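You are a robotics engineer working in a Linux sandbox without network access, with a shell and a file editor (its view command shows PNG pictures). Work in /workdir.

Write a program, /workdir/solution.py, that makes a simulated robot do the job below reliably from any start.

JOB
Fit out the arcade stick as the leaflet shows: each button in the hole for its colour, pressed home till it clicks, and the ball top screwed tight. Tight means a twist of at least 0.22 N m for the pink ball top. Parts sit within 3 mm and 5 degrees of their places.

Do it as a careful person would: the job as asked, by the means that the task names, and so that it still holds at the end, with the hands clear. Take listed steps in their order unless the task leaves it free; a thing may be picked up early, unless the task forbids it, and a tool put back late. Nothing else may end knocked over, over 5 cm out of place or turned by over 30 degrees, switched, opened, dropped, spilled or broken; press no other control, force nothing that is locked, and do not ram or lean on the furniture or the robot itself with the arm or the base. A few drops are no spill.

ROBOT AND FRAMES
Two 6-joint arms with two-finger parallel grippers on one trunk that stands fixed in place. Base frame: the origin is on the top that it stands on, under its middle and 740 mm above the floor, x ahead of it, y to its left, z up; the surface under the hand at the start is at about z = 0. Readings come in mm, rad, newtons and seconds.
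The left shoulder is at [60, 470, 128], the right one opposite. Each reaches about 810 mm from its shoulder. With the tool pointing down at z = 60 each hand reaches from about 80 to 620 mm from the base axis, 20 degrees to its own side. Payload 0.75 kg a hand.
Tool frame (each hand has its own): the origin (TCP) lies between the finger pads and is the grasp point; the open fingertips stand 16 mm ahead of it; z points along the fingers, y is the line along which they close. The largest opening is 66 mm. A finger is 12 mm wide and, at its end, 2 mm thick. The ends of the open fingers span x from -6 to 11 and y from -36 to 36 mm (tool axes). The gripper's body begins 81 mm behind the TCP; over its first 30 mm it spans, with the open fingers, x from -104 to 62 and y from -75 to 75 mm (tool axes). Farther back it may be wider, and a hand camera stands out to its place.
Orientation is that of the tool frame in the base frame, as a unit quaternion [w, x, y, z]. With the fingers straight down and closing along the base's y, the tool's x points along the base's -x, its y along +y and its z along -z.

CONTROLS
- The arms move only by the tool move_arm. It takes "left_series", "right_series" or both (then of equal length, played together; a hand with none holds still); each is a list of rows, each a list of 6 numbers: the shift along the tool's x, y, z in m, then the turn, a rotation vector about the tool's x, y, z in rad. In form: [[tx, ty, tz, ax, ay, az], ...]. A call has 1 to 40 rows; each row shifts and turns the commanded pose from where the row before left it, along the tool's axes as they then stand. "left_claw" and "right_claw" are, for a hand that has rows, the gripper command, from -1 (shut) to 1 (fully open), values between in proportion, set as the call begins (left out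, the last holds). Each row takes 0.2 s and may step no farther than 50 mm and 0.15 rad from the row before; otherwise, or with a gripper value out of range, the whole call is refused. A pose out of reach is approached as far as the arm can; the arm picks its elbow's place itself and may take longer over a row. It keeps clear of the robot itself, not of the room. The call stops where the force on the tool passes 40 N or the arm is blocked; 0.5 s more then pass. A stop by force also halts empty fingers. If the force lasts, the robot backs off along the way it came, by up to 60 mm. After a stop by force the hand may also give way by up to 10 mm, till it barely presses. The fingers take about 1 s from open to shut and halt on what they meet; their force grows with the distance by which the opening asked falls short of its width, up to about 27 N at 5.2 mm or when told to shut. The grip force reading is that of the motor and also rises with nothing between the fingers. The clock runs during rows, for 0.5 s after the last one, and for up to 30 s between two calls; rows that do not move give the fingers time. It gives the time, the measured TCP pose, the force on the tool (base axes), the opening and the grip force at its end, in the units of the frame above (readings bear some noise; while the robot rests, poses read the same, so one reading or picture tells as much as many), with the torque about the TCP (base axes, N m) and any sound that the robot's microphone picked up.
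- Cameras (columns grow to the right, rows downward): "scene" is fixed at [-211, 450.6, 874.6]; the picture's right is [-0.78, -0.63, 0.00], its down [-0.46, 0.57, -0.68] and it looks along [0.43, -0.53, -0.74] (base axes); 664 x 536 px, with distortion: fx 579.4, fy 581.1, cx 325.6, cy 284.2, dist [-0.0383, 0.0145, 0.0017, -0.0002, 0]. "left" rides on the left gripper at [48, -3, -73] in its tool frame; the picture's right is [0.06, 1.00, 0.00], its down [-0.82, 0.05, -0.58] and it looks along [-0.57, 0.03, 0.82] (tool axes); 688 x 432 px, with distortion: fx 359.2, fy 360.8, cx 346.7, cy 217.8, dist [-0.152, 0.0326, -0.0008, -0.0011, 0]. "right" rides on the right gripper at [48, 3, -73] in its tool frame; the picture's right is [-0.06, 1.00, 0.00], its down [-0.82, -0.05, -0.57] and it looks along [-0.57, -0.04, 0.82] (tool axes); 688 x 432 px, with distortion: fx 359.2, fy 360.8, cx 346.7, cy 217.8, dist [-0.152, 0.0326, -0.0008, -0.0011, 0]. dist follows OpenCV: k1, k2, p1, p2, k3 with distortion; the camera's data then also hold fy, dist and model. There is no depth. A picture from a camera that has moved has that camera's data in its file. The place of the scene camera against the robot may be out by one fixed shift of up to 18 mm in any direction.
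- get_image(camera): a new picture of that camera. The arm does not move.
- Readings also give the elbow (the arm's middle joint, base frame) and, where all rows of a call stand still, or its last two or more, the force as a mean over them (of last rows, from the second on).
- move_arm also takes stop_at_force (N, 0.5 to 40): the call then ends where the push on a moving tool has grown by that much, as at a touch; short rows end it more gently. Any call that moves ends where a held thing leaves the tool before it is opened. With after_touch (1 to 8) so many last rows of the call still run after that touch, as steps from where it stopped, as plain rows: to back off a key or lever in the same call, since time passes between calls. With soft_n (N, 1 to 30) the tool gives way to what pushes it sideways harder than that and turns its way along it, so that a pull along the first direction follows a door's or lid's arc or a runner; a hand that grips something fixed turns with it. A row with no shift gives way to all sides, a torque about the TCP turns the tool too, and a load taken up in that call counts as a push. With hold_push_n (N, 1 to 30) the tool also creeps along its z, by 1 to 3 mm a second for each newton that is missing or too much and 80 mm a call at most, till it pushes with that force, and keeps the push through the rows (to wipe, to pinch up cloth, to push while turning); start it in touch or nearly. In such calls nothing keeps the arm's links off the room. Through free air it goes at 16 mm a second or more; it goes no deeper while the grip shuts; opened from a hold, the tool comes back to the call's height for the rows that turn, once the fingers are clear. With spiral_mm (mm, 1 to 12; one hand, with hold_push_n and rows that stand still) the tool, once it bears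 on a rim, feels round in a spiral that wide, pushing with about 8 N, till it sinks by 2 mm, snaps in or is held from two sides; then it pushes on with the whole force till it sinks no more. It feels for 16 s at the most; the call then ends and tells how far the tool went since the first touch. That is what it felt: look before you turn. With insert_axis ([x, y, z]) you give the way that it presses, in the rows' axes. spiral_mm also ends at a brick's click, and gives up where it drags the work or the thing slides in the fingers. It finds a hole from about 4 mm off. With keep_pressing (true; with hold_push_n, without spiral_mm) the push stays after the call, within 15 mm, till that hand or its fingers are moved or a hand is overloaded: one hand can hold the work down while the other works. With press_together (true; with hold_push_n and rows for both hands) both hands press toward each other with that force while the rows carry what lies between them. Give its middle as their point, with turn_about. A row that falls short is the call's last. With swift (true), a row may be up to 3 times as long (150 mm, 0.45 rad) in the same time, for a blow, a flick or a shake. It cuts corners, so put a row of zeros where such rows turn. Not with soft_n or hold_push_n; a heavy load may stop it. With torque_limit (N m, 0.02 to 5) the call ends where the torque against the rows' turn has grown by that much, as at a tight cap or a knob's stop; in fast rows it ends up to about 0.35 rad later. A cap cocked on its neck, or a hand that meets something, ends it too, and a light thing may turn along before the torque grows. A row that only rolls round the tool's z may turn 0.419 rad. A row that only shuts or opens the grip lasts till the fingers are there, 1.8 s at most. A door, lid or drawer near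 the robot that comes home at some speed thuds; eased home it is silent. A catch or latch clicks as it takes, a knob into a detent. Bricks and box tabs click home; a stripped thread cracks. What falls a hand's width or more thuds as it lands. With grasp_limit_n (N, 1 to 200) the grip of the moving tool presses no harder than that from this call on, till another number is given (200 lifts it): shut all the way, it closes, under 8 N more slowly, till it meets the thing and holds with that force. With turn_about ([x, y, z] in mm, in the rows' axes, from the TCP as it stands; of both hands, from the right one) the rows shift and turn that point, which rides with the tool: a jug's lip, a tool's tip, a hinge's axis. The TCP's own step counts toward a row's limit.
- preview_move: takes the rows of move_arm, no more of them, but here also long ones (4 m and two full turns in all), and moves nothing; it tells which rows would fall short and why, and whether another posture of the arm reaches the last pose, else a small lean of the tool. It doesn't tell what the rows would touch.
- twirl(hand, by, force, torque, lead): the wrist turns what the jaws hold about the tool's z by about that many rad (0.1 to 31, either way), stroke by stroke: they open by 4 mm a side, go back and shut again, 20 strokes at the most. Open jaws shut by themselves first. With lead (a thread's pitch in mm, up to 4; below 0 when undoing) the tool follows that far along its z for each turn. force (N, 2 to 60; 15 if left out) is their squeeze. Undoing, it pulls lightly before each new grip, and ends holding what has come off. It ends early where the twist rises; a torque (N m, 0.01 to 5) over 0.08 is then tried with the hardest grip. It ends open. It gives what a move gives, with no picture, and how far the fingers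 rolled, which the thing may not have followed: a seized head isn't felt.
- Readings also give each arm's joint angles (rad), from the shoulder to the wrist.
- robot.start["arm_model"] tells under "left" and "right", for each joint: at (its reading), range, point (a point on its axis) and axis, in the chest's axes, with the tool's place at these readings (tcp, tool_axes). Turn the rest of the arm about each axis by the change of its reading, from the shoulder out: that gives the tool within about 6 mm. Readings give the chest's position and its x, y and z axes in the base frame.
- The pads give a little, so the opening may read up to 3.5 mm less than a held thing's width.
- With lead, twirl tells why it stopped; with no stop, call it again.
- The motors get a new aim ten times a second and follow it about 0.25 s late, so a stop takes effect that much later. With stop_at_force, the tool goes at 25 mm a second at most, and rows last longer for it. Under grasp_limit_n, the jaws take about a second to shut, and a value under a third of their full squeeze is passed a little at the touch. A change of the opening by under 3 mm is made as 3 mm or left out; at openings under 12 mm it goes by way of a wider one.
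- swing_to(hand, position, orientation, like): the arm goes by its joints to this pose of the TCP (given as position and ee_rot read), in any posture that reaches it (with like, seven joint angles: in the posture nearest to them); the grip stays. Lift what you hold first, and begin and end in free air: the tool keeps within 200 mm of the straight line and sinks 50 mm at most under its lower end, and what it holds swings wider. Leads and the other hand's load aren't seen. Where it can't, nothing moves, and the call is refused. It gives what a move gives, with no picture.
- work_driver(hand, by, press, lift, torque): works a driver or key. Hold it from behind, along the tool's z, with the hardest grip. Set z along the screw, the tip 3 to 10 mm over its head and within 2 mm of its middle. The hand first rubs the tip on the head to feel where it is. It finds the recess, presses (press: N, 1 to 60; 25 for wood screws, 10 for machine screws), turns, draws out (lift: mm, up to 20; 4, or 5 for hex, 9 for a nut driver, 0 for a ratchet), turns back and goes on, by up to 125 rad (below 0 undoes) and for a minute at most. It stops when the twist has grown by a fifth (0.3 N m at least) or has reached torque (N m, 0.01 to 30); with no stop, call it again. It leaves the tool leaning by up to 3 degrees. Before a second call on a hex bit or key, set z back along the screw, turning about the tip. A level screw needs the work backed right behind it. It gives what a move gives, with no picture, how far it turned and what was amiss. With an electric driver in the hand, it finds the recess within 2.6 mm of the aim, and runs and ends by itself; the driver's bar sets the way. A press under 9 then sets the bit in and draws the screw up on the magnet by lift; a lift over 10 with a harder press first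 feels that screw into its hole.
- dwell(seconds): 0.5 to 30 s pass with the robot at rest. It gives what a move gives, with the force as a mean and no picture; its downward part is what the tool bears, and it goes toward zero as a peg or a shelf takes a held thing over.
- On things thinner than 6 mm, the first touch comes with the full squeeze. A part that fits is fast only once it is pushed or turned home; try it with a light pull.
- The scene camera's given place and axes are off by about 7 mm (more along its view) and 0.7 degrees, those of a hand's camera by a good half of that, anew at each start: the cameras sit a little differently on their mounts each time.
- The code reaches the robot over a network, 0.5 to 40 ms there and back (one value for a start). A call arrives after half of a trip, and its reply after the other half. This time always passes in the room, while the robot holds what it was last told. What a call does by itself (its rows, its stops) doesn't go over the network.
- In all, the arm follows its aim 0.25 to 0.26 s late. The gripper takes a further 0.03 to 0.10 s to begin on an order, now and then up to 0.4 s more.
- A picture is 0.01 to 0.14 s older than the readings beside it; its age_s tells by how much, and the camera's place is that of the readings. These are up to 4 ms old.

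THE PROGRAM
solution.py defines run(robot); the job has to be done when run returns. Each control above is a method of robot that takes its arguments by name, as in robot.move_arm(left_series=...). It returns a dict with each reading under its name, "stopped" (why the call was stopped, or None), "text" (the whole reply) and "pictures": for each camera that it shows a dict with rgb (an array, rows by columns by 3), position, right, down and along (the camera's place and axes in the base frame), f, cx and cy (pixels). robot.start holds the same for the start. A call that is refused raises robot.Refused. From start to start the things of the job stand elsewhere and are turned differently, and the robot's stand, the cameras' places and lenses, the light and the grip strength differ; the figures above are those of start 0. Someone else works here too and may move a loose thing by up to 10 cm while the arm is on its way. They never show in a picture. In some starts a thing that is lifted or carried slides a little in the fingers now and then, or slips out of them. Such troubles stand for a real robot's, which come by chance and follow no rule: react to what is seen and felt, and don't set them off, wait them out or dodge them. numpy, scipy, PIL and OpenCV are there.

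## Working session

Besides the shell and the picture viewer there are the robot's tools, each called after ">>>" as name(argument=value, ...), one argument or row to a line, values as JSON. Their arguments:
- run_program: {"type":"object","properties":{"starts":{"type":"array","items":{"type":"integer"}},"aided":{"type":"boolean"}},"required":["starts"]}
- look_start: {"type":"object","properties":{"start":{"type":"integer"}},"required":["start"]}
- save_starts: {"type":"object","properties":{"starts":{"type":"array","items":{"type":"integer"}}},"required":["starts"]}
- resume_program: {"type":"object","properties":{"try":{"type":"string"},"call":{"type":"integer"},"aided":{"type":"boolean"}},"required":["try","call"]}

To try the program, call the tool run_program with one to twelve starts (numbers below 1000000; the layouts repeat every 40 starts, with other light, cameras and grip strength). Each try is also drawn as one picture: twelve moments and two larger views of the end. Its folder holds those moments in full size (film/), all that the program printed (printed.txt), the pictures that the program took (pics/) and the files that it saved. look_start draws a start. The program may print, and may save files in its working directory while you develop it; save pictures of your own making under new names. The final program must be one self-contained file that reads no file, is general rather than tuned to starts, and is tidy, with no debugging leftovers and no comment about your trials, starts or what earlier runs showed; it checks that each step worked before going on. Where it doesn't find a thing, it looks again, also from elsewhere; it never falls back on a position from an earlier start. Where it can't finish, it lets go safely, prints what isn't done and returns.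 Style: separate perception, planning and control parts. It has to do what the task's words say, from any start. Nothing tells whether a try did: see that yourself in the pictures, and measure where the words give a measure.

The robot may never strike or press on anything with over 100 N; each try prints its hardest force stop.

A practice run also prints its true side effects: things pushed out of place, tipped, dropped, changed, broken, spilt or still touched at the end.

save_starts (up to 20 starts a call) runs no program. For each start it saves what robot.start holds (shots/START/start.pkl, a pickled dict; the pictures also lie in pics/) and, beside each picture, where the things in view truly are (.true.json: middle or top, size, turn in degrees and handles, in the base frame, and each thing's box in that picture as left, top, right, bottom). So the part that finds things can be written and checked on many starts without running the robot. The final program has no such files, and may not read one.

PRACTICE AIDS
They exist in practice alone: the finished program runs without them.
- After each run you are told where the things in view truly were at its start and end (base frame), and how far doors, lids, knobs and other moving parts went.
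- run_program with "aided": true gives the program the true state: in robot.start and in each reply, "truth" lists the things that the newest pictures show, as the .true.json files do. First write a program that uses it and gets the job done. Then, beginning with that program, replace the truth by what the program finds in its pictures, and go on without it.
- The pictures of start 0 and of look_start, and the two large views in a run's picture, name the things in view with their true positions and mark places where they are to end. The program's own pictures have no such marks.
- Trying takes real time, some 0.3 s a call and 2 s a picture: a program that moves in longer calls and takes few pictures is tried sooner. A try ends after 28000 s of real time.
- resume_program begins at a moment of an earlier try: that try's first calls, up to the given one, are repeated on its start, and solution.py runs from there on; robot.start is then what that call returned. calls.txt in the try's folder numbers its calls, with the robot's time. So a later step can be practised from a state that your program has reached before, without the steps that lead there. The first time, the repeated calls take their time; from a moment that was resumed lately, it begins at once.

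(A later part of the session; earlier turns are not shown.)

>>> run_program(
  starts=[0],
  aided=true,
)

```text
start 0: the program ran to its end; ended at 37 s after 42 calls; force stops 0; side effects: none; picture: runs/005_start0/film.png
truly, at the start (base frame, mm): arcade stick case middle [290.0, -51.0, 44.0], turned -90.0 degrees; shaft sleeve middle [303.0, 179.0, 17.0], turned -100.0 degrees; dust washer middle [316.0, 253.0, 17.0], turned -100.0 degrees; red arcade button middle [300.0, -355.0, 18.0], turned -90.0 degrees; yellow arcade button middle [225.0, -280.0, 18.0], turned -90.0 degrees; green arcade button middle [375.0, -355.0, 18.0], turned -90.0 degrees; blue arcade button middle [225.0, -430.0, 18.0], turned -90.0 degrees; yellow arcade button middle [300.0, -430.0, 18.0], turned -90.0 degrees; blue arcade button middle [375.0, -280.0, 18.0], turned -90.0 degrees; red arcade button middle [225.0, -355.0, 18.0], turned -90.0 degrees; green arcade button middle [300.0, -280.0, 18.0], turned -90.0 degrees; small white button middle [218.0, 271.0, 18.0], turned -100.0 degrees; small orange button middle [204.0, 197.0, 18.0], turned -100.0 degrees; small white button middle [231.0, 345.0, 18.0], turned -100.0 degrees; pink ball top middle [329.0, 327.0, 20.0], turned -100.0 degrees; purple t-shirt middle [592.0, 438.0, 44.0], its own corners (two of the hem, then the upper outer ends) [[498.0, 430.0, 3.0], [602.0, 456.0, 2.0], [511.0, 309.0, 12.0], [523.0, 497.0, 1.0]], the middle of its top edge [702.0, 406.0, 5.0], 12% lying open
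truly, at the end (base frame, mm): arcade stick case middle [290.0, -51.0, 44.0], turned -90.0 degrees; shaft sleeve middle [303.0, 179.0, 17.0], turned -100.0 degrees; red arcade button middle [300.0, -355.0, 18.0], turned -90.0 degrees; yellow arcade button middle [225.0, -280.0, 18.0], turned -90.0 degrees; green arcade button middle [375.0, -355.0, 18.0], turned -90.0 degrees; blue arcade button middle [225.0, -430.0, 18.0], turned -90.0 degrees; yellow arcade button middle [300.0, -430.0, 18.0], turned -90.0 degrees; blue arcade button middle [375.0, -280.0, 18.0], turned -90.0 degrees; red arcade button middle [225.0, -355.0, 18.0], turned -90.0 degrees; green arcade button middle [300.0, -280.0, 18.0], turned -90.0 degrees; small white button middle [218.0, 271.0, 18.0], turned -100.0 degrees; small orange button middle [204.0, 197.0, 18.0], turned -100.0 degrees; small white button middle [231.0, 345.0, 18.0], turned -100.0 degrees; white button tray middle [315.0, -360.0, 6.0], turned -90.0 degrees; teal lever tray middle [277.0, 260.0, 11.0], turned -100.0 degrees; arcade stick leaflet middle [583.0, -73.0, 133.0], turned -91.0 degrees
  0.52] F [3.0, 4.0, 1.6] None [] t 15.9 2.12
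pic 7 ['stopped', 'text', 'taken', 'truth', 'pictures', 'last'] 0.91
right cmd [ 270. -100.  150.] got [272.4, -100.2, 136.4] dR [-1.95  0.92  0.23] F [3.7, 6.7, 0.8] None [] t 17.3 1.67
pic 8 ['stopped', 'text', 'taken', 'truth', 'pictures', 'last'] 1.32
right cmd [ 270. -100.  100.] got [272.5, -100.8, 101.3] dR [-0.23 -0.23  0.23] F [-0.4, 0.3, 1.9] None [] t 18.3 0.84
pic 9 ['stopped', 'text', 'taken', 'truth', 'pictures', 'last'] 0.88
right cmd [ 270. -100.  250.] got [272.9, -99.6, 234.6] dR [-1.95  0.57  0.  ] F [-0.4, -1.8, -2.4] None [] t 19.9 1.25
right cmd [330. -30. 250.] got [328.3, -32.1, 245.5] dR [-1.06  0.42  0.05] F [-3.2, -7.2, -4.3] None [] t 21.3 1.25
pic 10 ['stopped', 'text', 'taken', 'truth', 'pictures', 'last'] 1.23
right cmd [ 380. -130.  170.] got [380.8, -128.7, 156.7] dR [-1.84  0.66 -0.09] F [3.7, 6.4, -0.4] None [] t 22.9 1.27
pic 11 ['stopped', 'text', 'taken', 'truth', 'pictures', 'last'] 1.21
right cmd [ 300. -355.  250.] got [303.4, -352.4, 246.2] dR [-0.69  0.    0.  ] F [3.2, 2.3, 0.9] None [] t 25.3 1.9
left cmd [260. 250. 250.] got [260.3, 253.1, 249.4] dR [ 0.46 -0.34  0.11] F [-3.3, 3.6, -4.2] None [] t 27.6 1.84
pic 12 ['stopped', 'text', 'taken', 'truth', 'pictures', 'last'] 0.98
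left cmd [290. 250. 130.] got [290.0, 249.5, 133.7] dR [ 0.23 -0.8   0.  ] F [0.8, -1.1, 2.7] None [] t 29.2 1.67
pic 13 ['stopped', 'text', 'taken', 'truth', 'pictures', 'last'] 1.21
left cmd [300. 250.  70.] got [301.4, 249.9, 74.6] dR [ 0.23 -0.69  0.11] F [0.7, -1.5, 3.1] None [] t 30.4 0.96
pic 14 ['stopped', 'text', 'taken', 'truth', 'pictures', 'last'] 0.83
left cmd [290. 180.  70.] got [291.8, 184.5, 68.3] dR [ 0.57 -0.34  0.11] F [-4.1, 4.6, -0.3] None [] t 31.6 1.08
pic 15 ['stopped', 'text', 'taken', 'truth', 'pictures', 'last'] 0.9
left cmd [290. 180. 200.] got [291.5, 181.0, 186.4] dR [1.95 0.57 0.23] F [0.8, -0.2, -4.3] None [] t 33.2 1.91
left cmd [270.  30. 200.] got [270.8, 31.8, 195.9] dR [ 0.91 -0.6   0.45] F [-3.7, 8.3, -4.4] None [] t 35.0 1.72
pic 16 ['stopped', 'text', 'taken', 'truth', 'pictures', 'last'] 1.29
left cmd [270.  30. 120.] got [271.6, 30.7, 122.5] dR [ 0.55 -0.62  0.2 ] F [0.4, -2.0, 2.9] None [] t 36.2 1.04
pic 17 ['stopped', 'text', 'taken', 'truth', 'pictures', 'last'] 0.9
left cmd [270.  30. 200.] got [270.7, 31.1, 194.0] dR [ 1.33 -0.36  0.34] F [-2.8, 7.6, -4.6] None [] t 37.4 1.15
pic 18 ['stopped', 'text', 'taken', 'truth', 'pictures', 'last'] 1.17
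```

```bash
cd /workdir; grep -E "^(right|left) cmd" runs/005_start0/printed.txt | head -10; cat > dev/sheet.py <<'EOF'
import sys, glob, cv2, numpy as np, os
def sheet(ims, cols, out, labels=None):
    h=max(i.shape[0] for i in ims); w=max(i.shape[1] for i in ims)
    rows=(len(ims)+cols-1)//cols
    S=np.zeros((rows*h,cols*w,3),np.uint8)
    for k,i in enumerate(ims):
        i=i.copy()
        if labels: cv2.putText(i,str(labels[k]),(5,20),0,0.6,(0,255,255),2)
        S[k//cols*h:k//cols*h+i.shape[0],k%cols*w:k%cols*w+i.shape[1]]=i
    cv2.imwrite(out,S)
if __name__=='__main__':
    run=glob.glob('/workdir/runs/%s*'%sys.argv[1])[0]
    fs=sorted(f for f in glob.glob(run+'/pics/*.png') if not os.path.basename(f).startswith('000'))
    idx=eval(sys.argv[2]); cols=int(sys.argv[3]) if len(sys.argv)>3 else 2
    sc=float(sys.argv[4]) if len(sys.argv)>4 else 1
    ims=[cv2.imread(fs[i]) for i in idx]
    ims=[cv2.resize(i,None,fx=sc,fy=sc,interpolation=cv2.INTER_AREA if sc<1 else cv2.INTER_CUBIC) for i in ims]
    sheet(ims,cols,'/workdir/dev/a.png',['%d:%s'%(i,os.path.basename(fs[i])[:-4]) for i in idx])
EOF
python3 dev/sheet.py 005 "range(0,9)" 3
```

```text
right cmd [ 300. -355.  250.] got [300.6, -356.2, 254.0] dR [ 0.   -0.34  0.  ] F [-0.5, -0.5, 2.8] None [] t 1.6 1.89
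right cmd [ 300. -355.  120.] got [301.5, -354.6, 125.1] dR [ 0.   -0.34  0.11] F [0.0, 0.0, 3.3] None [] t 3.2 1.17
right cmd [ 300. -355.   70.] got [301.5, -354.6, 75.8] dR [ 0.   -0.46  0.11] F [1.0, 1.5, 2.4] None [] t 4.2 0.76
right cmd [ 300. -355.  250.] got [301.0, -355.9, 240.2] dR [-0.8   0.92  0.  ] F [0.6, -0.4, -2.4] None [] t 6.0 1.38
right cmd [260. -60. 300.] got [260.5, -60.9, 295.6] dR [-0.69 -0.23  0.11] F [-3.0, -6.2, -5.8] None [] t 8.7 3.13
right cmd [260. -60. 220.] got [261.9, -56.7, 204.4] dR [-2.29  0.46  0.23] F [3.8, 8.3, 2.9] None [] t 9.9 1.3
right cmd [260. -60. 220.] got [261.8, -57.8, 203.5] dR [-2.12  0.38 -0.31] F [1.2, 3.8, -0.6] None [] t 11.7 1.43
right cmd [260. -60. 220.] got [261.9, -57.9, 203.4] dR [-2.18  0.33 -0.25] F [-0.6, -0.6, -2.2] None [] t 13.3 1.43
right cmd [ 260. -100.  220.] got [262.6, -98.2, 210.6] dR [-1.29 -0.4   0.52] F [3.0, 4.0, 1.6] None [] t 15.9 2.12
right cmd [ 270. -100.  150.] got [272.4, -100.2, 136.4] dR [-1.95  0.92  0.23] F [3.7, 6.7, 0.8] None [] t 17.3 1.67
```

View /workdir/dev/a.png

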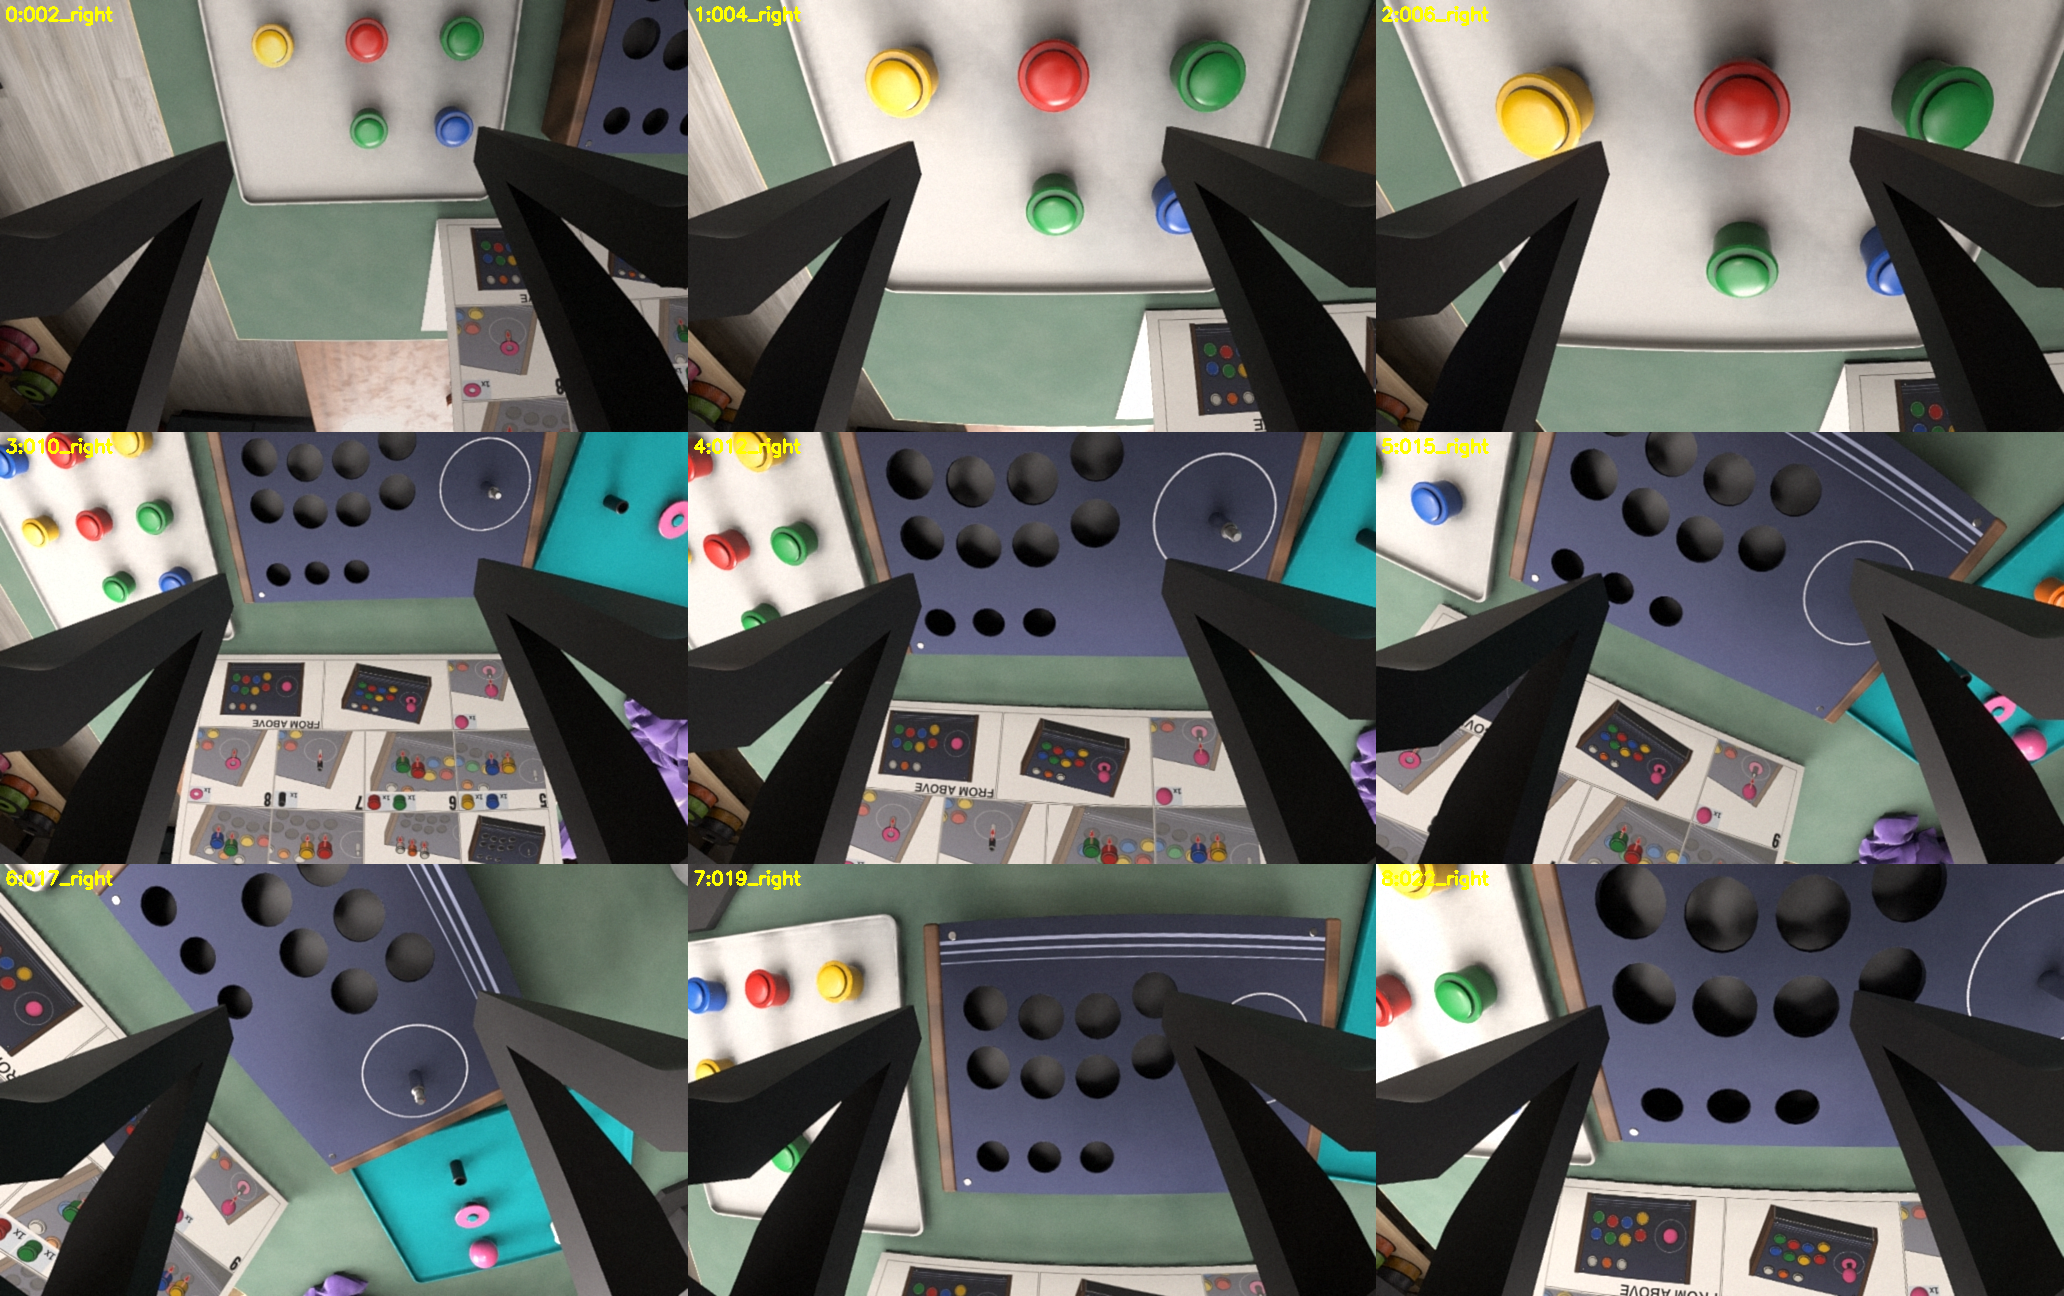

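```bash
cd /workdir; python3 dev/sheet.py 005 "range(9,18)" 3
```

```text
(no output)
```

View /workdir/dev/a.png

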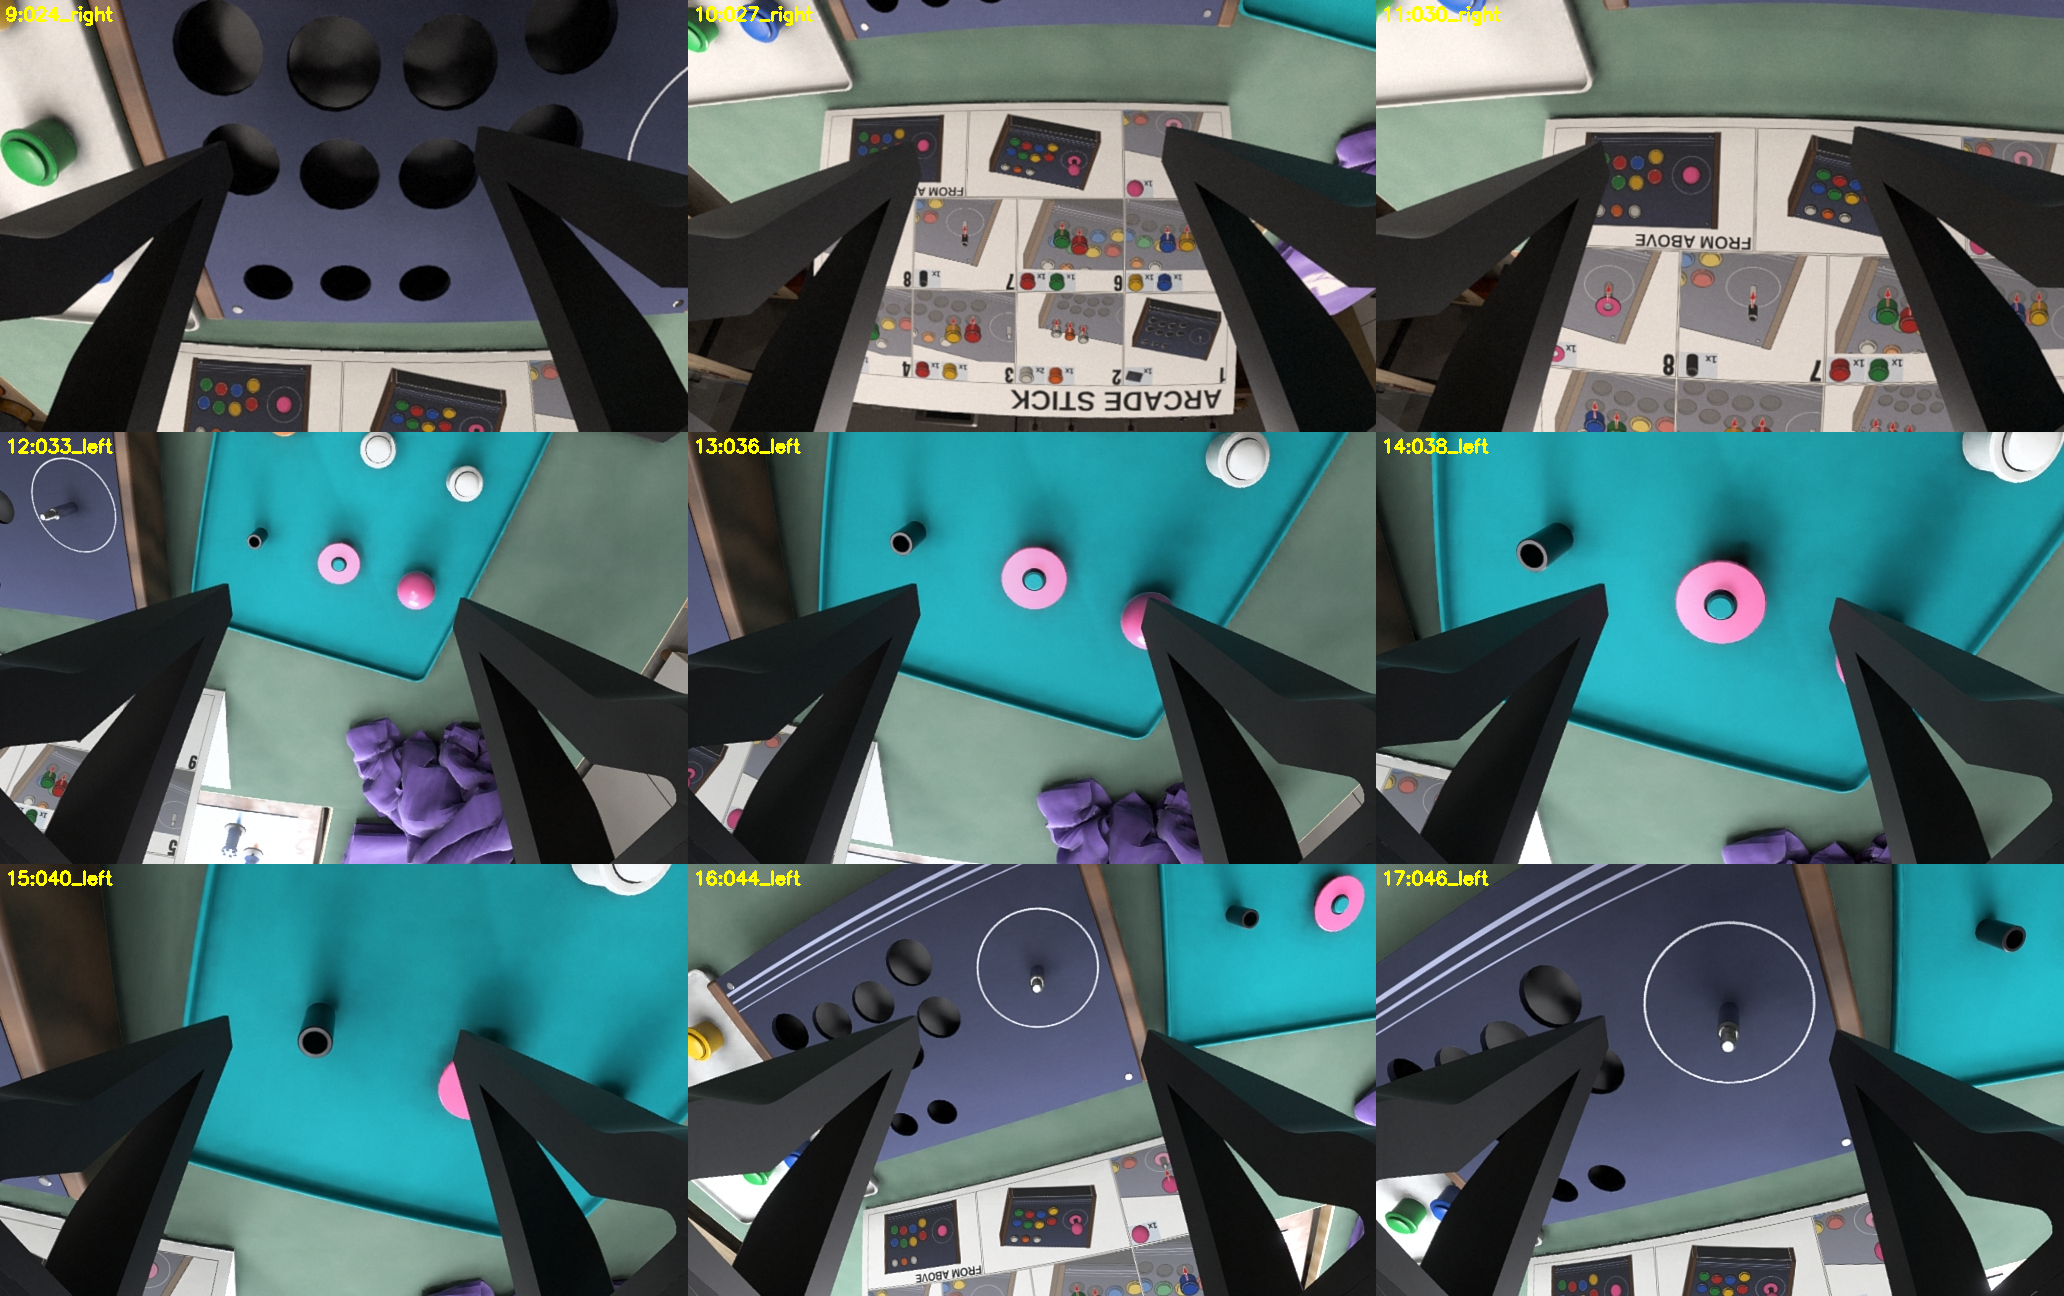

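```bash
cd /workdir; python3 - <<'EOF'
import cv2, sys
sys.path.insert(0,'dev')
from sheet import sheet
P='runs/005_start0/pics/'
def crop(f,x,y,w=100,s=4):
    im=cv2.imread(P+f+'.png'); x=max(0,min(688-w,x-w//2)); y=max(0,min(432-w,y-w//2))
    return cv2.resize(im[y:y+w,x:x+w],None,fx=400/w,fy=400/w,interpolation=cv2.INTER_CUBIC)
sheet([crop('006_right',366,260),crop('024_right',40,150),crop('006_right',366,108,120),crop('046_left',352,160,80),crop('040_left',316,165,80),crop('038_left',345,168,120),crop('017_right',418,222,60),crop('033_left',58,80,60)],4,'dev/a.png')
EOF
```

```text
(no output)
```

View /workdir/dev/a.png

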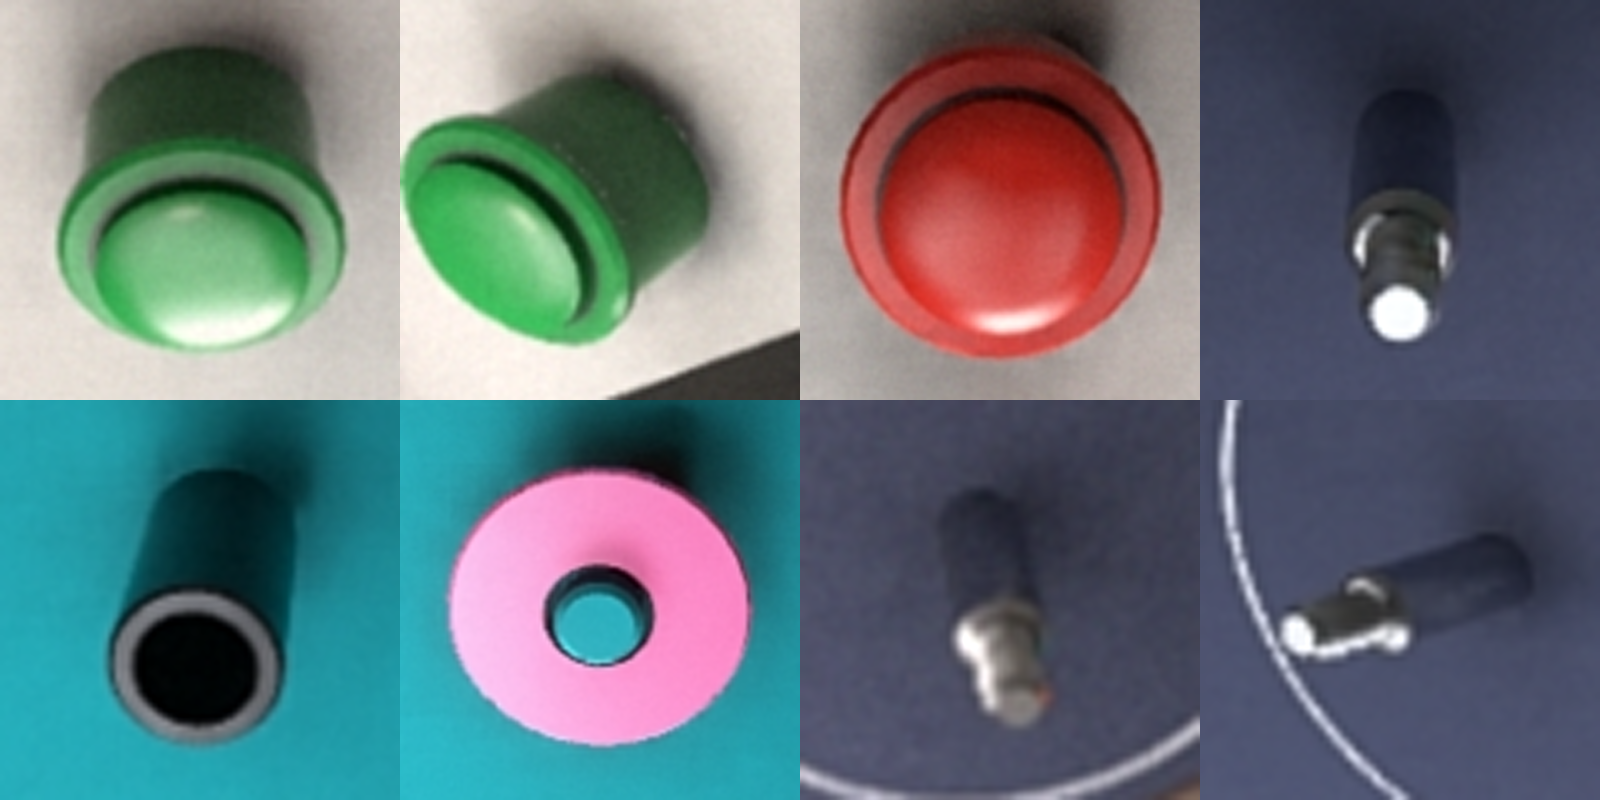

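```bash
cd /workdir; cat > dev/kin0.py <<'EOF'
import numpy as np, pickle
from scipy.spatial.transform import Rotation as Rot
np.set_printoptions(precision=3, suppress=True, linewidth=170)
def R_of(q): return Rot.from_quat([q[1],q[2],q[3],q[0]]).as_matrix()
def fk(m,q):
    R=np.eye(3); t=np.zeros(3)
    for a,p,q0,qq in zip(m['axis'],m['point'],m['at'],q):
        a=np.array(a); 
        if not a.any(): continue
        Rj=Rot.from_rotvec(a/np.linalg.norm(a)*(qq-q0)).as_matrix(); p=np.array(p)
        t=t+R@(p-Rj@p); R=R@Rj
    return R@np.array(m['tcp'])+t+[0,0,128], R@np.array(m['tool_axes']).T, R, t
if __name__=='__main__':
    S=pickle.load(open('shots/0/start.pkl','rb'))
    L=pickle.load(open('runs/005_start0/log.pkl','rb'))
    print(L[0]['text'], L[0]['taken'])
    for r in L[:-1]:
        h=list(r['pictures'])[0]; l=r['last']; c=r['pictures'][h]
        p,R,_,_=fk(S['arm_model'][h],l[h+'_joint angles'])
        Rm=R_of(l[h+'_ee_rot'])
        Rc=np.array([c['right'],c['down'],c['along']]).T
        print(h,p-l[h+'_position'],np.degrees(Rot.from_matrix(R@Rm.T).as_rotvec()), Rm.T@(c['position']-l[h+'_position']), np.degrees(Rot.from_matrix(Rm.T@Rc).as_rotvec()))
    for s in (0,1,19,26):
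      S=pickle.load(open(f'shots/{s}/start.pkl','rb'))
      for h in ('left','right'):
        m=S['arm_model'][h]
        print(s,h)
        for j in (3,4,5,6):
            q=list(m['at']); q[:j]=[0]*j
            _,_,R,t=fk(m,q); print('  ',j,R@np.array(m['point'][j])+t,R@np.array(m['axis'][j]))
        p,R,_,_=fk(m,[0]*7); print('  ',p-[0,0,128],R.T.ravel())
        c=S['pictures'][h]; Rm=R_of(S[h+'_ee_rot']);Rc=np.array([c['right'],c['down'],c['along']]).T
        print('   cam',Rm.T@(c['position']-S[h+'_position']),np.degrees(Rot.from_matrix(Rm.T@Rc).as_rotvec()),c['f'],c['fy'],c['cx'],c['cy'],c['dist'],c['rgb'].shape)
EOF
python3 dev/kin0.py
```

```text
taken 
right [-0.057  0.256  0.296] [ 0.032 -0.164  0.051] [ 47.767   3.7   -72.388] [-26.933 -28.571  90.151]
right [-0.527  0.086 -0.36 ] [-0.031 -0.005  0.01 ] [ 47.761   3.296 -72.188] [-26.912 -28.609  90.19 ]
right [-0.568  0.119 -0.27 ] [0.006 0.064 0.038] [ 47.718   3.296 -72.084] [-26.856 -28.533  90.139]
right [-0.114  0.083  0.054] [-0.057  0.026 -0.092] [ 47.601   3.724 -72.74 ] [-26.737 -28.491  90.21 ]
right [-0.341  0.05   0.004] [-0.07   0.075  0.017] [ 47.362   3.48  -72.617] [-26.74  -28.475  90.143]
right [-0.508  0.145 -0.039] [-0.09   0.022  0.068] [ 47.25    3.325 -72.804] [-26.803 -28.518  90.089]
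right [-0.585  0.336  0.67 ] [0.138 0.016 0.087] [ 47.397   3.07  -72.803] [-26.881 -28.409  90.119]
right [-0.118  0.126 -0.704] [-0.079  0.068  0.036] [ 47.448   3.476 -72.751] [-26.791 -28.486  90.265]
right [-0.121  0.318 -0.007] [0.032 0.014 0.085] [ 47.348   3.112 -72.496] [-26.936 -28.561  90.124]
right [-0.264 -0.175  0.172] [-0.032 -0.103  0.02 ] [ 47.899   3.104 -72.205] [-26.889 -28.585  90.136]
right [-0.106 -0.067  0.127] [ 0.046 -0.085  0.04 ] [ 47.795   3.295 -72.695] [-27.01  -28.602  90.177]
right [-0.392 -0.033  0.163] [-0.015 -0.026 -0.013] [ 47.969   2.908 -72.604] [-26.867 -28.473  90.169]
left [-0.423 -0.396  0.006] [ 0.07   0.01  -0.044] [ 48.074  -3.625 -72.521] [-28.108 -26.453  83.671]
left [-0.254 -0.056  0.249] [-0.149  0.072  0.082] [ 47.494  -2.513 -72.183] [-27.949 -26.417  83.535]
left [-0.231 -0.379  0.005] [-0.095 -0.075 -0.021] [ 47.543  -2.916 -72.188] [-28.01  -26.506  83.556]
left [-0.243  0.641 -0.408] [ 0.15  -0.016 -0.06 ] [ 47.575  -2.886 -72.02 ] [-28.09  -26.439  83.603]
left [0.827 0.535 0.471] [0.048 0.014 0.227] [ 47.012  -3.136 -72.729] [-27.965 -26.358  83.584]
left [ 0.603  0.383 -0.251] [ 0.099 -0.102  0.026] [ 47.343  -2.699 -71.764] [-28.143 -26.452  83.577]
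0 left
   3 [119.585 469.997 300.076] [ 0.  1. -0.]
   4 [119.58  469.979 500.034] [ 0. -0. -1.]
   5 [119.623 470.02  600.068] [0. 1. 0.]
   6 [119.654 469.976 704.775] [-0.  0. -1.]
   [119.594 470.018 799.781] [ 1.    -0.001  0.001  0.001  1.     0.    -0.001 -0.     1.   ]
   cam [ 47.228  -2.946 -72.526] [-28.042 -26.374  83.631] 359.2 360.8 346.7 217.8 [-0.152  0.033 -0.001 -0.001  0.   ] (432, 688, 3)
0 right
   3 [ 119.503 -470.027  300.016] [ 0.  1. -0.]
   4 [ 119.491 -469.992  500.041] [ 0. -0.  1.]
   5 [ 119.531 -470.024  600.033] [-0.  1.  0.]
   6 [ 119.508 -469.96   704.736] [ 0. -0.  1.]
   [ 119.465 -470.     799.739] [ 1.     0.001  0.001 -0.001  1.     0.    -0.001 -0.     1.   ]
   cam [ 47.882   3.5   -72.619] [-26.842 -28.574  90.167] 359.2 360.8 346.7 217.8 [-0.152  0.033 -0.001 -0.001  0.   ] (432, 688, 3)
1 left
   3 [119.534 470.014 300.021] [-0.  1.  0.]
   4 [119.539 469.982 500.042] [-0.  0. -1.]
   5 [119.541 470.016 600.053] [-0.  1.  0.]
   6 [119.582 470.028 704.859] [-0.  0. -1.]
   [119.522 469.967 799.763] [ 1.    -0.001  0.001  0.001  1.     0.    -0.001 -0.     1.   ]
   cam [ 47.583  -2.509 -72.632] [-28.064 -26.495  83.646] 359.2 360.8 346.7 217.8 [-0.152  0.033 -0.001 -0.001  0.   ] (432, 688, 3)
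1 right
   3 [ 119.59  -470.029  300.056] [-0.  1.  0.]
   4 [ 119.574 -470.014  500.038] [-0. -0.  1.]
   5 [ 119.578 -469.962  600.082] [-0.  1.  0.]
   6 [ 119.593 -469.978  704.885] [0. 0. 1.]
   [ 119.57  -470.021  799.887] [ 1.     0.001  0.001 -0.001  1.     0.    -0.001  0.     1.   ]
   cam [ 48.234   2.703 -73.123] [-27.028 -28.562  90.269] 359.2 360.8 346.7 217.8 [-0.152  0.033 -0.001 -0.001  0.   ] (432, 688, 3)
19 left
   3 [119.549 470.004 300.073] [-0.  1.  0.]
   4 [119.559 469.968 500.027] [-0.  0. -1.]
   5 [119.509 470.017 600.006] [0. 1. 0.]
   6 [119.484 469.943 704.816] [-0.  0. -1.]
   [119.404 469.906 799.825] [ 1.    -0.001  0.001  0.001  1.     0.    -0.001 -0.     1.   ]
   cam [ 47.527  -2.727 -72.153] [-28.198 -26.471  83.67 ] 359.2 360.8 346.7 217.8 [-0.152  0.033 -0.001 -0.001  0.   ] (432, 688, 3)
19 right
   3 [ 119.565 -470.006  300.074] [0. 1. 0.]
   4 [ 119.543 -469.985  500.057] [-0. -0.  1.]
   5 [ 119.532 -469.975  600.049] [0. 1. 0.]
   6 [ 119.532 -470.043  704.852] [-0. -0.  1.]
   [ 119.396 -470.026  799.854] [ 1.     0.001  0.001 -0.001  1.     0.    -0.001 -0.     1.   ]
   cam [ 48.077   3.15  -72.724] [-27.003 -28.593  90.29 ] 359.2 360.8 346.7 217.8 [-0.152  0.033 -0.001 -0.001  0.   ] (432, 688, 3)
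26 left
   3 [119.568 469.94  300.004] [0. 1. 0.]
   4 [119.556 470.034 500.014] [-0. -0. -1.]
   5 [119.56  470.014 600.039] [ 0.  1. -0.]
   6 [119.609 470.034 704.75 ] [-0. -0. -1.]
   [119.585 470.001 799.76 ] [ 1.    -0.001  0.001  0.001  1.    -0.    -0.001  0.     1.   ]
   cam [ 47.234  -2.633 -72.155] [-28.136 -26.425  83.633] 359.2 360.8 346.7 217.8 [-0.152  0.033 -0.001 -0.001  0.   ] (432, 688, 3)
26 right
   3 [ 119.572 -470.032  300.051] [ 0.  1. -0.]
   4 [ 119.62  -470.054  500.048] [ 0. -0.  1.]
   5 [ 119.643 -470.065  600.047] [-0.  1.  0.]
   6 [ 119.604 -470.004  704.75 ] [ 0. -0.  1.]
   [ 119.582 -470.07   799.753] [ 1.     0.001  0.001 -0.001  1.     0.    -0.001 -0.     1.   ]
   cam [ 47.828   3.161 -72.234] [-26.968 -28.465  90.18 ] 359.2 360.8 346.7 217.8 [-0.152  0.033 -0.001 -0.001  0.   ] (432, 688, 3)
```

```bash
cd /workdir; cat > dev/geo0.py <<'EOF'
import numpy as np, pickle, cv2, sys
from scipy.spatial.transform import Rotation as Rot
from scipy.ndimage import map_coordinates
from scipy.optimize import least_squares
np.set_printoptions(precision=2, suppress=True, linewidth=170)
L=pickle.load(open('runs/005_start0/log.pkl','rb'))
def cam(i):
    c=list(L[i]['pictures'].values())[0]
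    K=np.array([[c['f'],0,c['cx']],[0,c['fy'],c['cy']],[0,0,1]])
    return c,K,np.array(c['dist']),np.array([c['right'],c['down'],c['along']]).T,np.array(c['position'])
def back(i,uv,z,R=None,t=None):
    c,K,D,R0,t0=cam(i)
    if R is None: R,t=R0,t0
    n=cv2.undistortPointsIter(np.array(uv,float).reshape(-1,1,2),K,D,None,None,(3,50,1e-9)).reshape(-1,2)
    d=np.c_[n,np.ones(len(n))]@R.T
    return t+d*((z-t[2])/d[:,2])[:,None]
def proj(i,P,R,t):
    c,K,D,_,_=cam(i); X=(P-t)@R; x=X[:,0]/X[:,2]; y=X[:,1]/X[:,2]; r=x*x+y*y
    k=1+D[0]*r+D[1]*r*r
    return np.c_[K[0,0]*(x*k+2*D[2]*x*y+D[3]*(r+2*x*x))+K[0,2],K[1,1]*(y*k+D[2]*(r+2*y*y)+2*D[3]*x*y)+K[1,2]]
Z=48
uv4=np.array([[1095,523],[1035,544],[978,546],[922,537],[1097,455],[1032,478],[970,481],[910,473],[1039,622],[989,622],[940,622],[1215,514]])-[688,432]
P=back(4,uv4,Z); print(P)
C=np.c_[P[:,:2],[15]*8+[12]*3+[40]]
hand={3:([0,3,8,10,11,7],np.array([[397,492],[267,506],[356,571],[278,573],[485,484],[259,457]])-[0,432]),
4:(range(12),uv4),
5:([0,3,8,10,4,2],np.array([[1762,548],[1594,474],[1666,611],[1567,564],[1796,490],[1645,511]])-[1376,432]),
6:([0,1,4,10,9,11],np.array([[354,991],[304,952],[409,957],[159,906],[198,955],[414,1070]])-[0,864]),
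7:([1,3,5,7,8,10],np.array([[1097,1076],[988,1068],[1097,1015],[985,1008],[1096,1157],[992,1156]])-[688,864]),
8:([1,3,5,7,8,10],np.array([[1806,1005],[1644,993],[1812,912],[1630,902],[1797,1107],[1662,1105]])-[1376,864]),
9:([2,5,6,7,8,10],np.array([[339,173],[450,60],[334,63],[218,47],[424,283],[268,282]])),
16:([0,4,5,7,8,11],np.array([[939,1016],[908,961],[873,1001],[790,1031],[942,1111],[1038,967]])-[688,864])}
poses={}
for i,(ids,uv) in hand.items():
    c,K,D,R,t=cam(i)
    def f(x): return (proj(i,np.c_[C[list(ids),:2],np.full(len(ids),Z)],Rot.from_rotvec(x[:3]).as_matrix()@R,t+x[3:])-uv).ravel()
    x=least_squares(f,np.zeros(6)).x
    poses[i]=np.r_[Rot.from_matrix(Rot.from_rotvec(x[:3]).as_matrix()@R).as_rotvec(),t+x[3:]]
ang=np.linspace(0,2*np.pi,64,endpoint=False); U=np.c_[np.cos(ang),np.sin(ang)]
for it,rng in enumerate((6,4,3,2)):
    obs={}
    for i,x in poses.items():
        c=cam(i)[0]; im=cv2.GaussianBlur(c['rgb'].astype(np.float32),(0,0),0.7)
        blue=im[...,2]-0.5*(im[...,0]+im[...,1]); gray=im.mean(2)
        R=Rot.from_rotvec(x[:3]).as_matrix(); t=x[3:]
        o=[]
        for k in range(12):
            p=proj(i,np.c_[C[k,:2]+U*C[k,2],np.full(64,Z)],R,t)
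            tg=np.roll(p,-1,0)-np.roll(p,1,0); n=np.c_[tg[:,1],-tg[:,0]]; n/=np.linalg.norm(n,axis=1)[:,None]
            n*=np.sign(((p-p.mean(0))*n).sum(1))[:,None]
            s=np.arange(-rng-2,rng+2.01,0.25)
            q=p[:,None]+n[:,None]*s[None,:,None]
            ok=(q[...,0].min(1)>1)&(q[...,0].max(1)<686)&(q[...,1].min(1)>1)&(q[...,1].max(1)<430)
            v=map_coordinates(blue if k<11 else gray,[q[...,1],q[...,0]],order=1)
            g=(v[:,12:-4]-v[:,4:-12]) if k<11 else v[:,8:-8]-0.5*(v[:,16:]+v[:,:-16])
            j=g.argmax(1); ok&=(g.max(1)>8)&(j>0)&(j<g.shape[1]-1)
            for a in np.where(ok)[0]:
                w=np.clip(g[a]-0.6*g[a].max(),0,None); w[np.abs(np.arange(len(w))-j[a])>6]=0
                o.append([k,a,*(p[a]+n[a]*(w@s[8:-8]/w.sum())),*n[a]])
        obs[i]=np.array(o)
    keys=list(poses)
    C0=C.copy()
    def f(x):
        Cx=x[:36].reshape(12,3); out=[(Cx[:,:2].mean(0)-C0[:,:2].mean(0)),[Cx[3,0]-Cx[11,0]-C0[3,0]+C0[11,0],10*(Cx[3,1]-Cx[11,1]-C0[3,1]+C0[11,1])]]
        for m,i in enumerate(keys):
            y=x[36+6*m:42+6*m]; o=obs[i]; k=o[:,0].astype(int); a=o[:,1].astype(int)
            p=proj(i,np.c_[Cx[k,:2]+U[a]*Cx[k,2:],np.full(len(k),Z)],Rot.from_rotvec(y[:3]).as_matrix(),y[3:])
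            out.append(((p-o[:,2:4])*o[:,4:]).sum(1))
        return np.concatenate(out)
    r=least_squares(f,np.r_[C.ravel(),np.concatenate([poses[i] for i in keys])],loss='soft_l1',f_scale=0.3,x_scale='jac',max_nfev=30)
    C=r.x[:36].reshape(12,3)
    for m,i in enumerate(keys): poses[i]=r.x[36+6*m:42+6*m]
    print(it,len(r.fun),np.median(np.abs(r.fun)))
print(C)
for i,x in poses.items():
    c,K,D,R,t=cam(i); print(i,x[3:]-t,np.degrees(Rot.from_matrix(Rot.from_rotvec(x[:3]).as_matrix()@R.T).as_rotvec()))
# rectified view
ims=[]
for i in (7,3):
    x=poses[i]; gx,gy=np.meshgrid(np.arange(110,-220,-0.25),np.arange(410,170,-0.25))
    p=proj(i,np.c_[gy.ravel(),gx.ravel(),np.full(gx.size,Z)],Rot.from_rotvec(x[:3]).as_matrix(),x[3:]).astype(np.float32)
    ims.append(cv2.remap(cam(i)[0]['rgb'][...,::-1].copy(),p[:,0].reshape(gx.shape),p[:,1].reshape(gx.shape),cv2.INTER_CUBIC))
cv2.imwrite('dev/a.png',ims[0]); cv2.imwrite('dev/b.png',ims[1])
pickle.dump((C,poses),open('dev/geo0.pkl','wb'))
EOF
python3 dev/geo0.py
```

```text
[[ 277.1   -25.21   48.  ]
 [ 289.56  -63.91   48.  ]
 [ 289.13 -101.63   48.  ]
 [ 280.7  -138.48   48.  ]
 [ 236.78  -24.78   48.  ]
 [ 248.43  -63.45   48.  ]
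 [ 247.92 -101.23   48.  ]
 [ 240.1  -137.94   48.  ]
 [ 348.27  -64.16   48.  ]
 [ 347.09 -101.34   48.  ]
 [ 345.78 -138.8    48.  ]
 [ 271.85   51.64   48.  ]]
0 4832 0.1268755134643036
1 4894 0.13100449061390168
2 4897 0.13146129385126687
3 4899 0.13104826856373156
[[ 276.11  -26.37   15.31]
 [ 289.23  -64.66   15.32]
 [ 288.98 -102.8    15.31]
 [ 281.47 -140.89   15.3 ]
 [ 234.91  -26.05   15.32]
 [ 247.99  -64.35   15.34]
 [ 247.7  -102.48   15.35]
 [ 240.28 -140.59   15.35]
 [ 348.05  -65.1    12.09]
 [ 347.75 -103.24   12.09]
 [ 347.43 -141.41   12.08]
 [ 272.6    49.22   38.6 ]]
3 [-1.79  8.75  1.56] [-2.35 -0.18 -0.49]
4 [-2.67  8.42 -1.2 ] [-2.33 -0.44  0.03]
5 [-1.86  9.8  -0.86] [-2.29 -0.21 -0.09]
6 [-1.86 12.71 -0.07] [-2.46 -0.1  -0.17]
7 [-2.56  7.81 -2.82] [-2.26  0.08  0.72]
8 [-2.8   6.49 -3.46] [-2.4   0.09  0.39]
9 [-2.71  6.16 -3.97] [-2.35 -0.26  0.61]
16 [-9.63 23.66 10.65] [-0.7   3.85  3.87]
```

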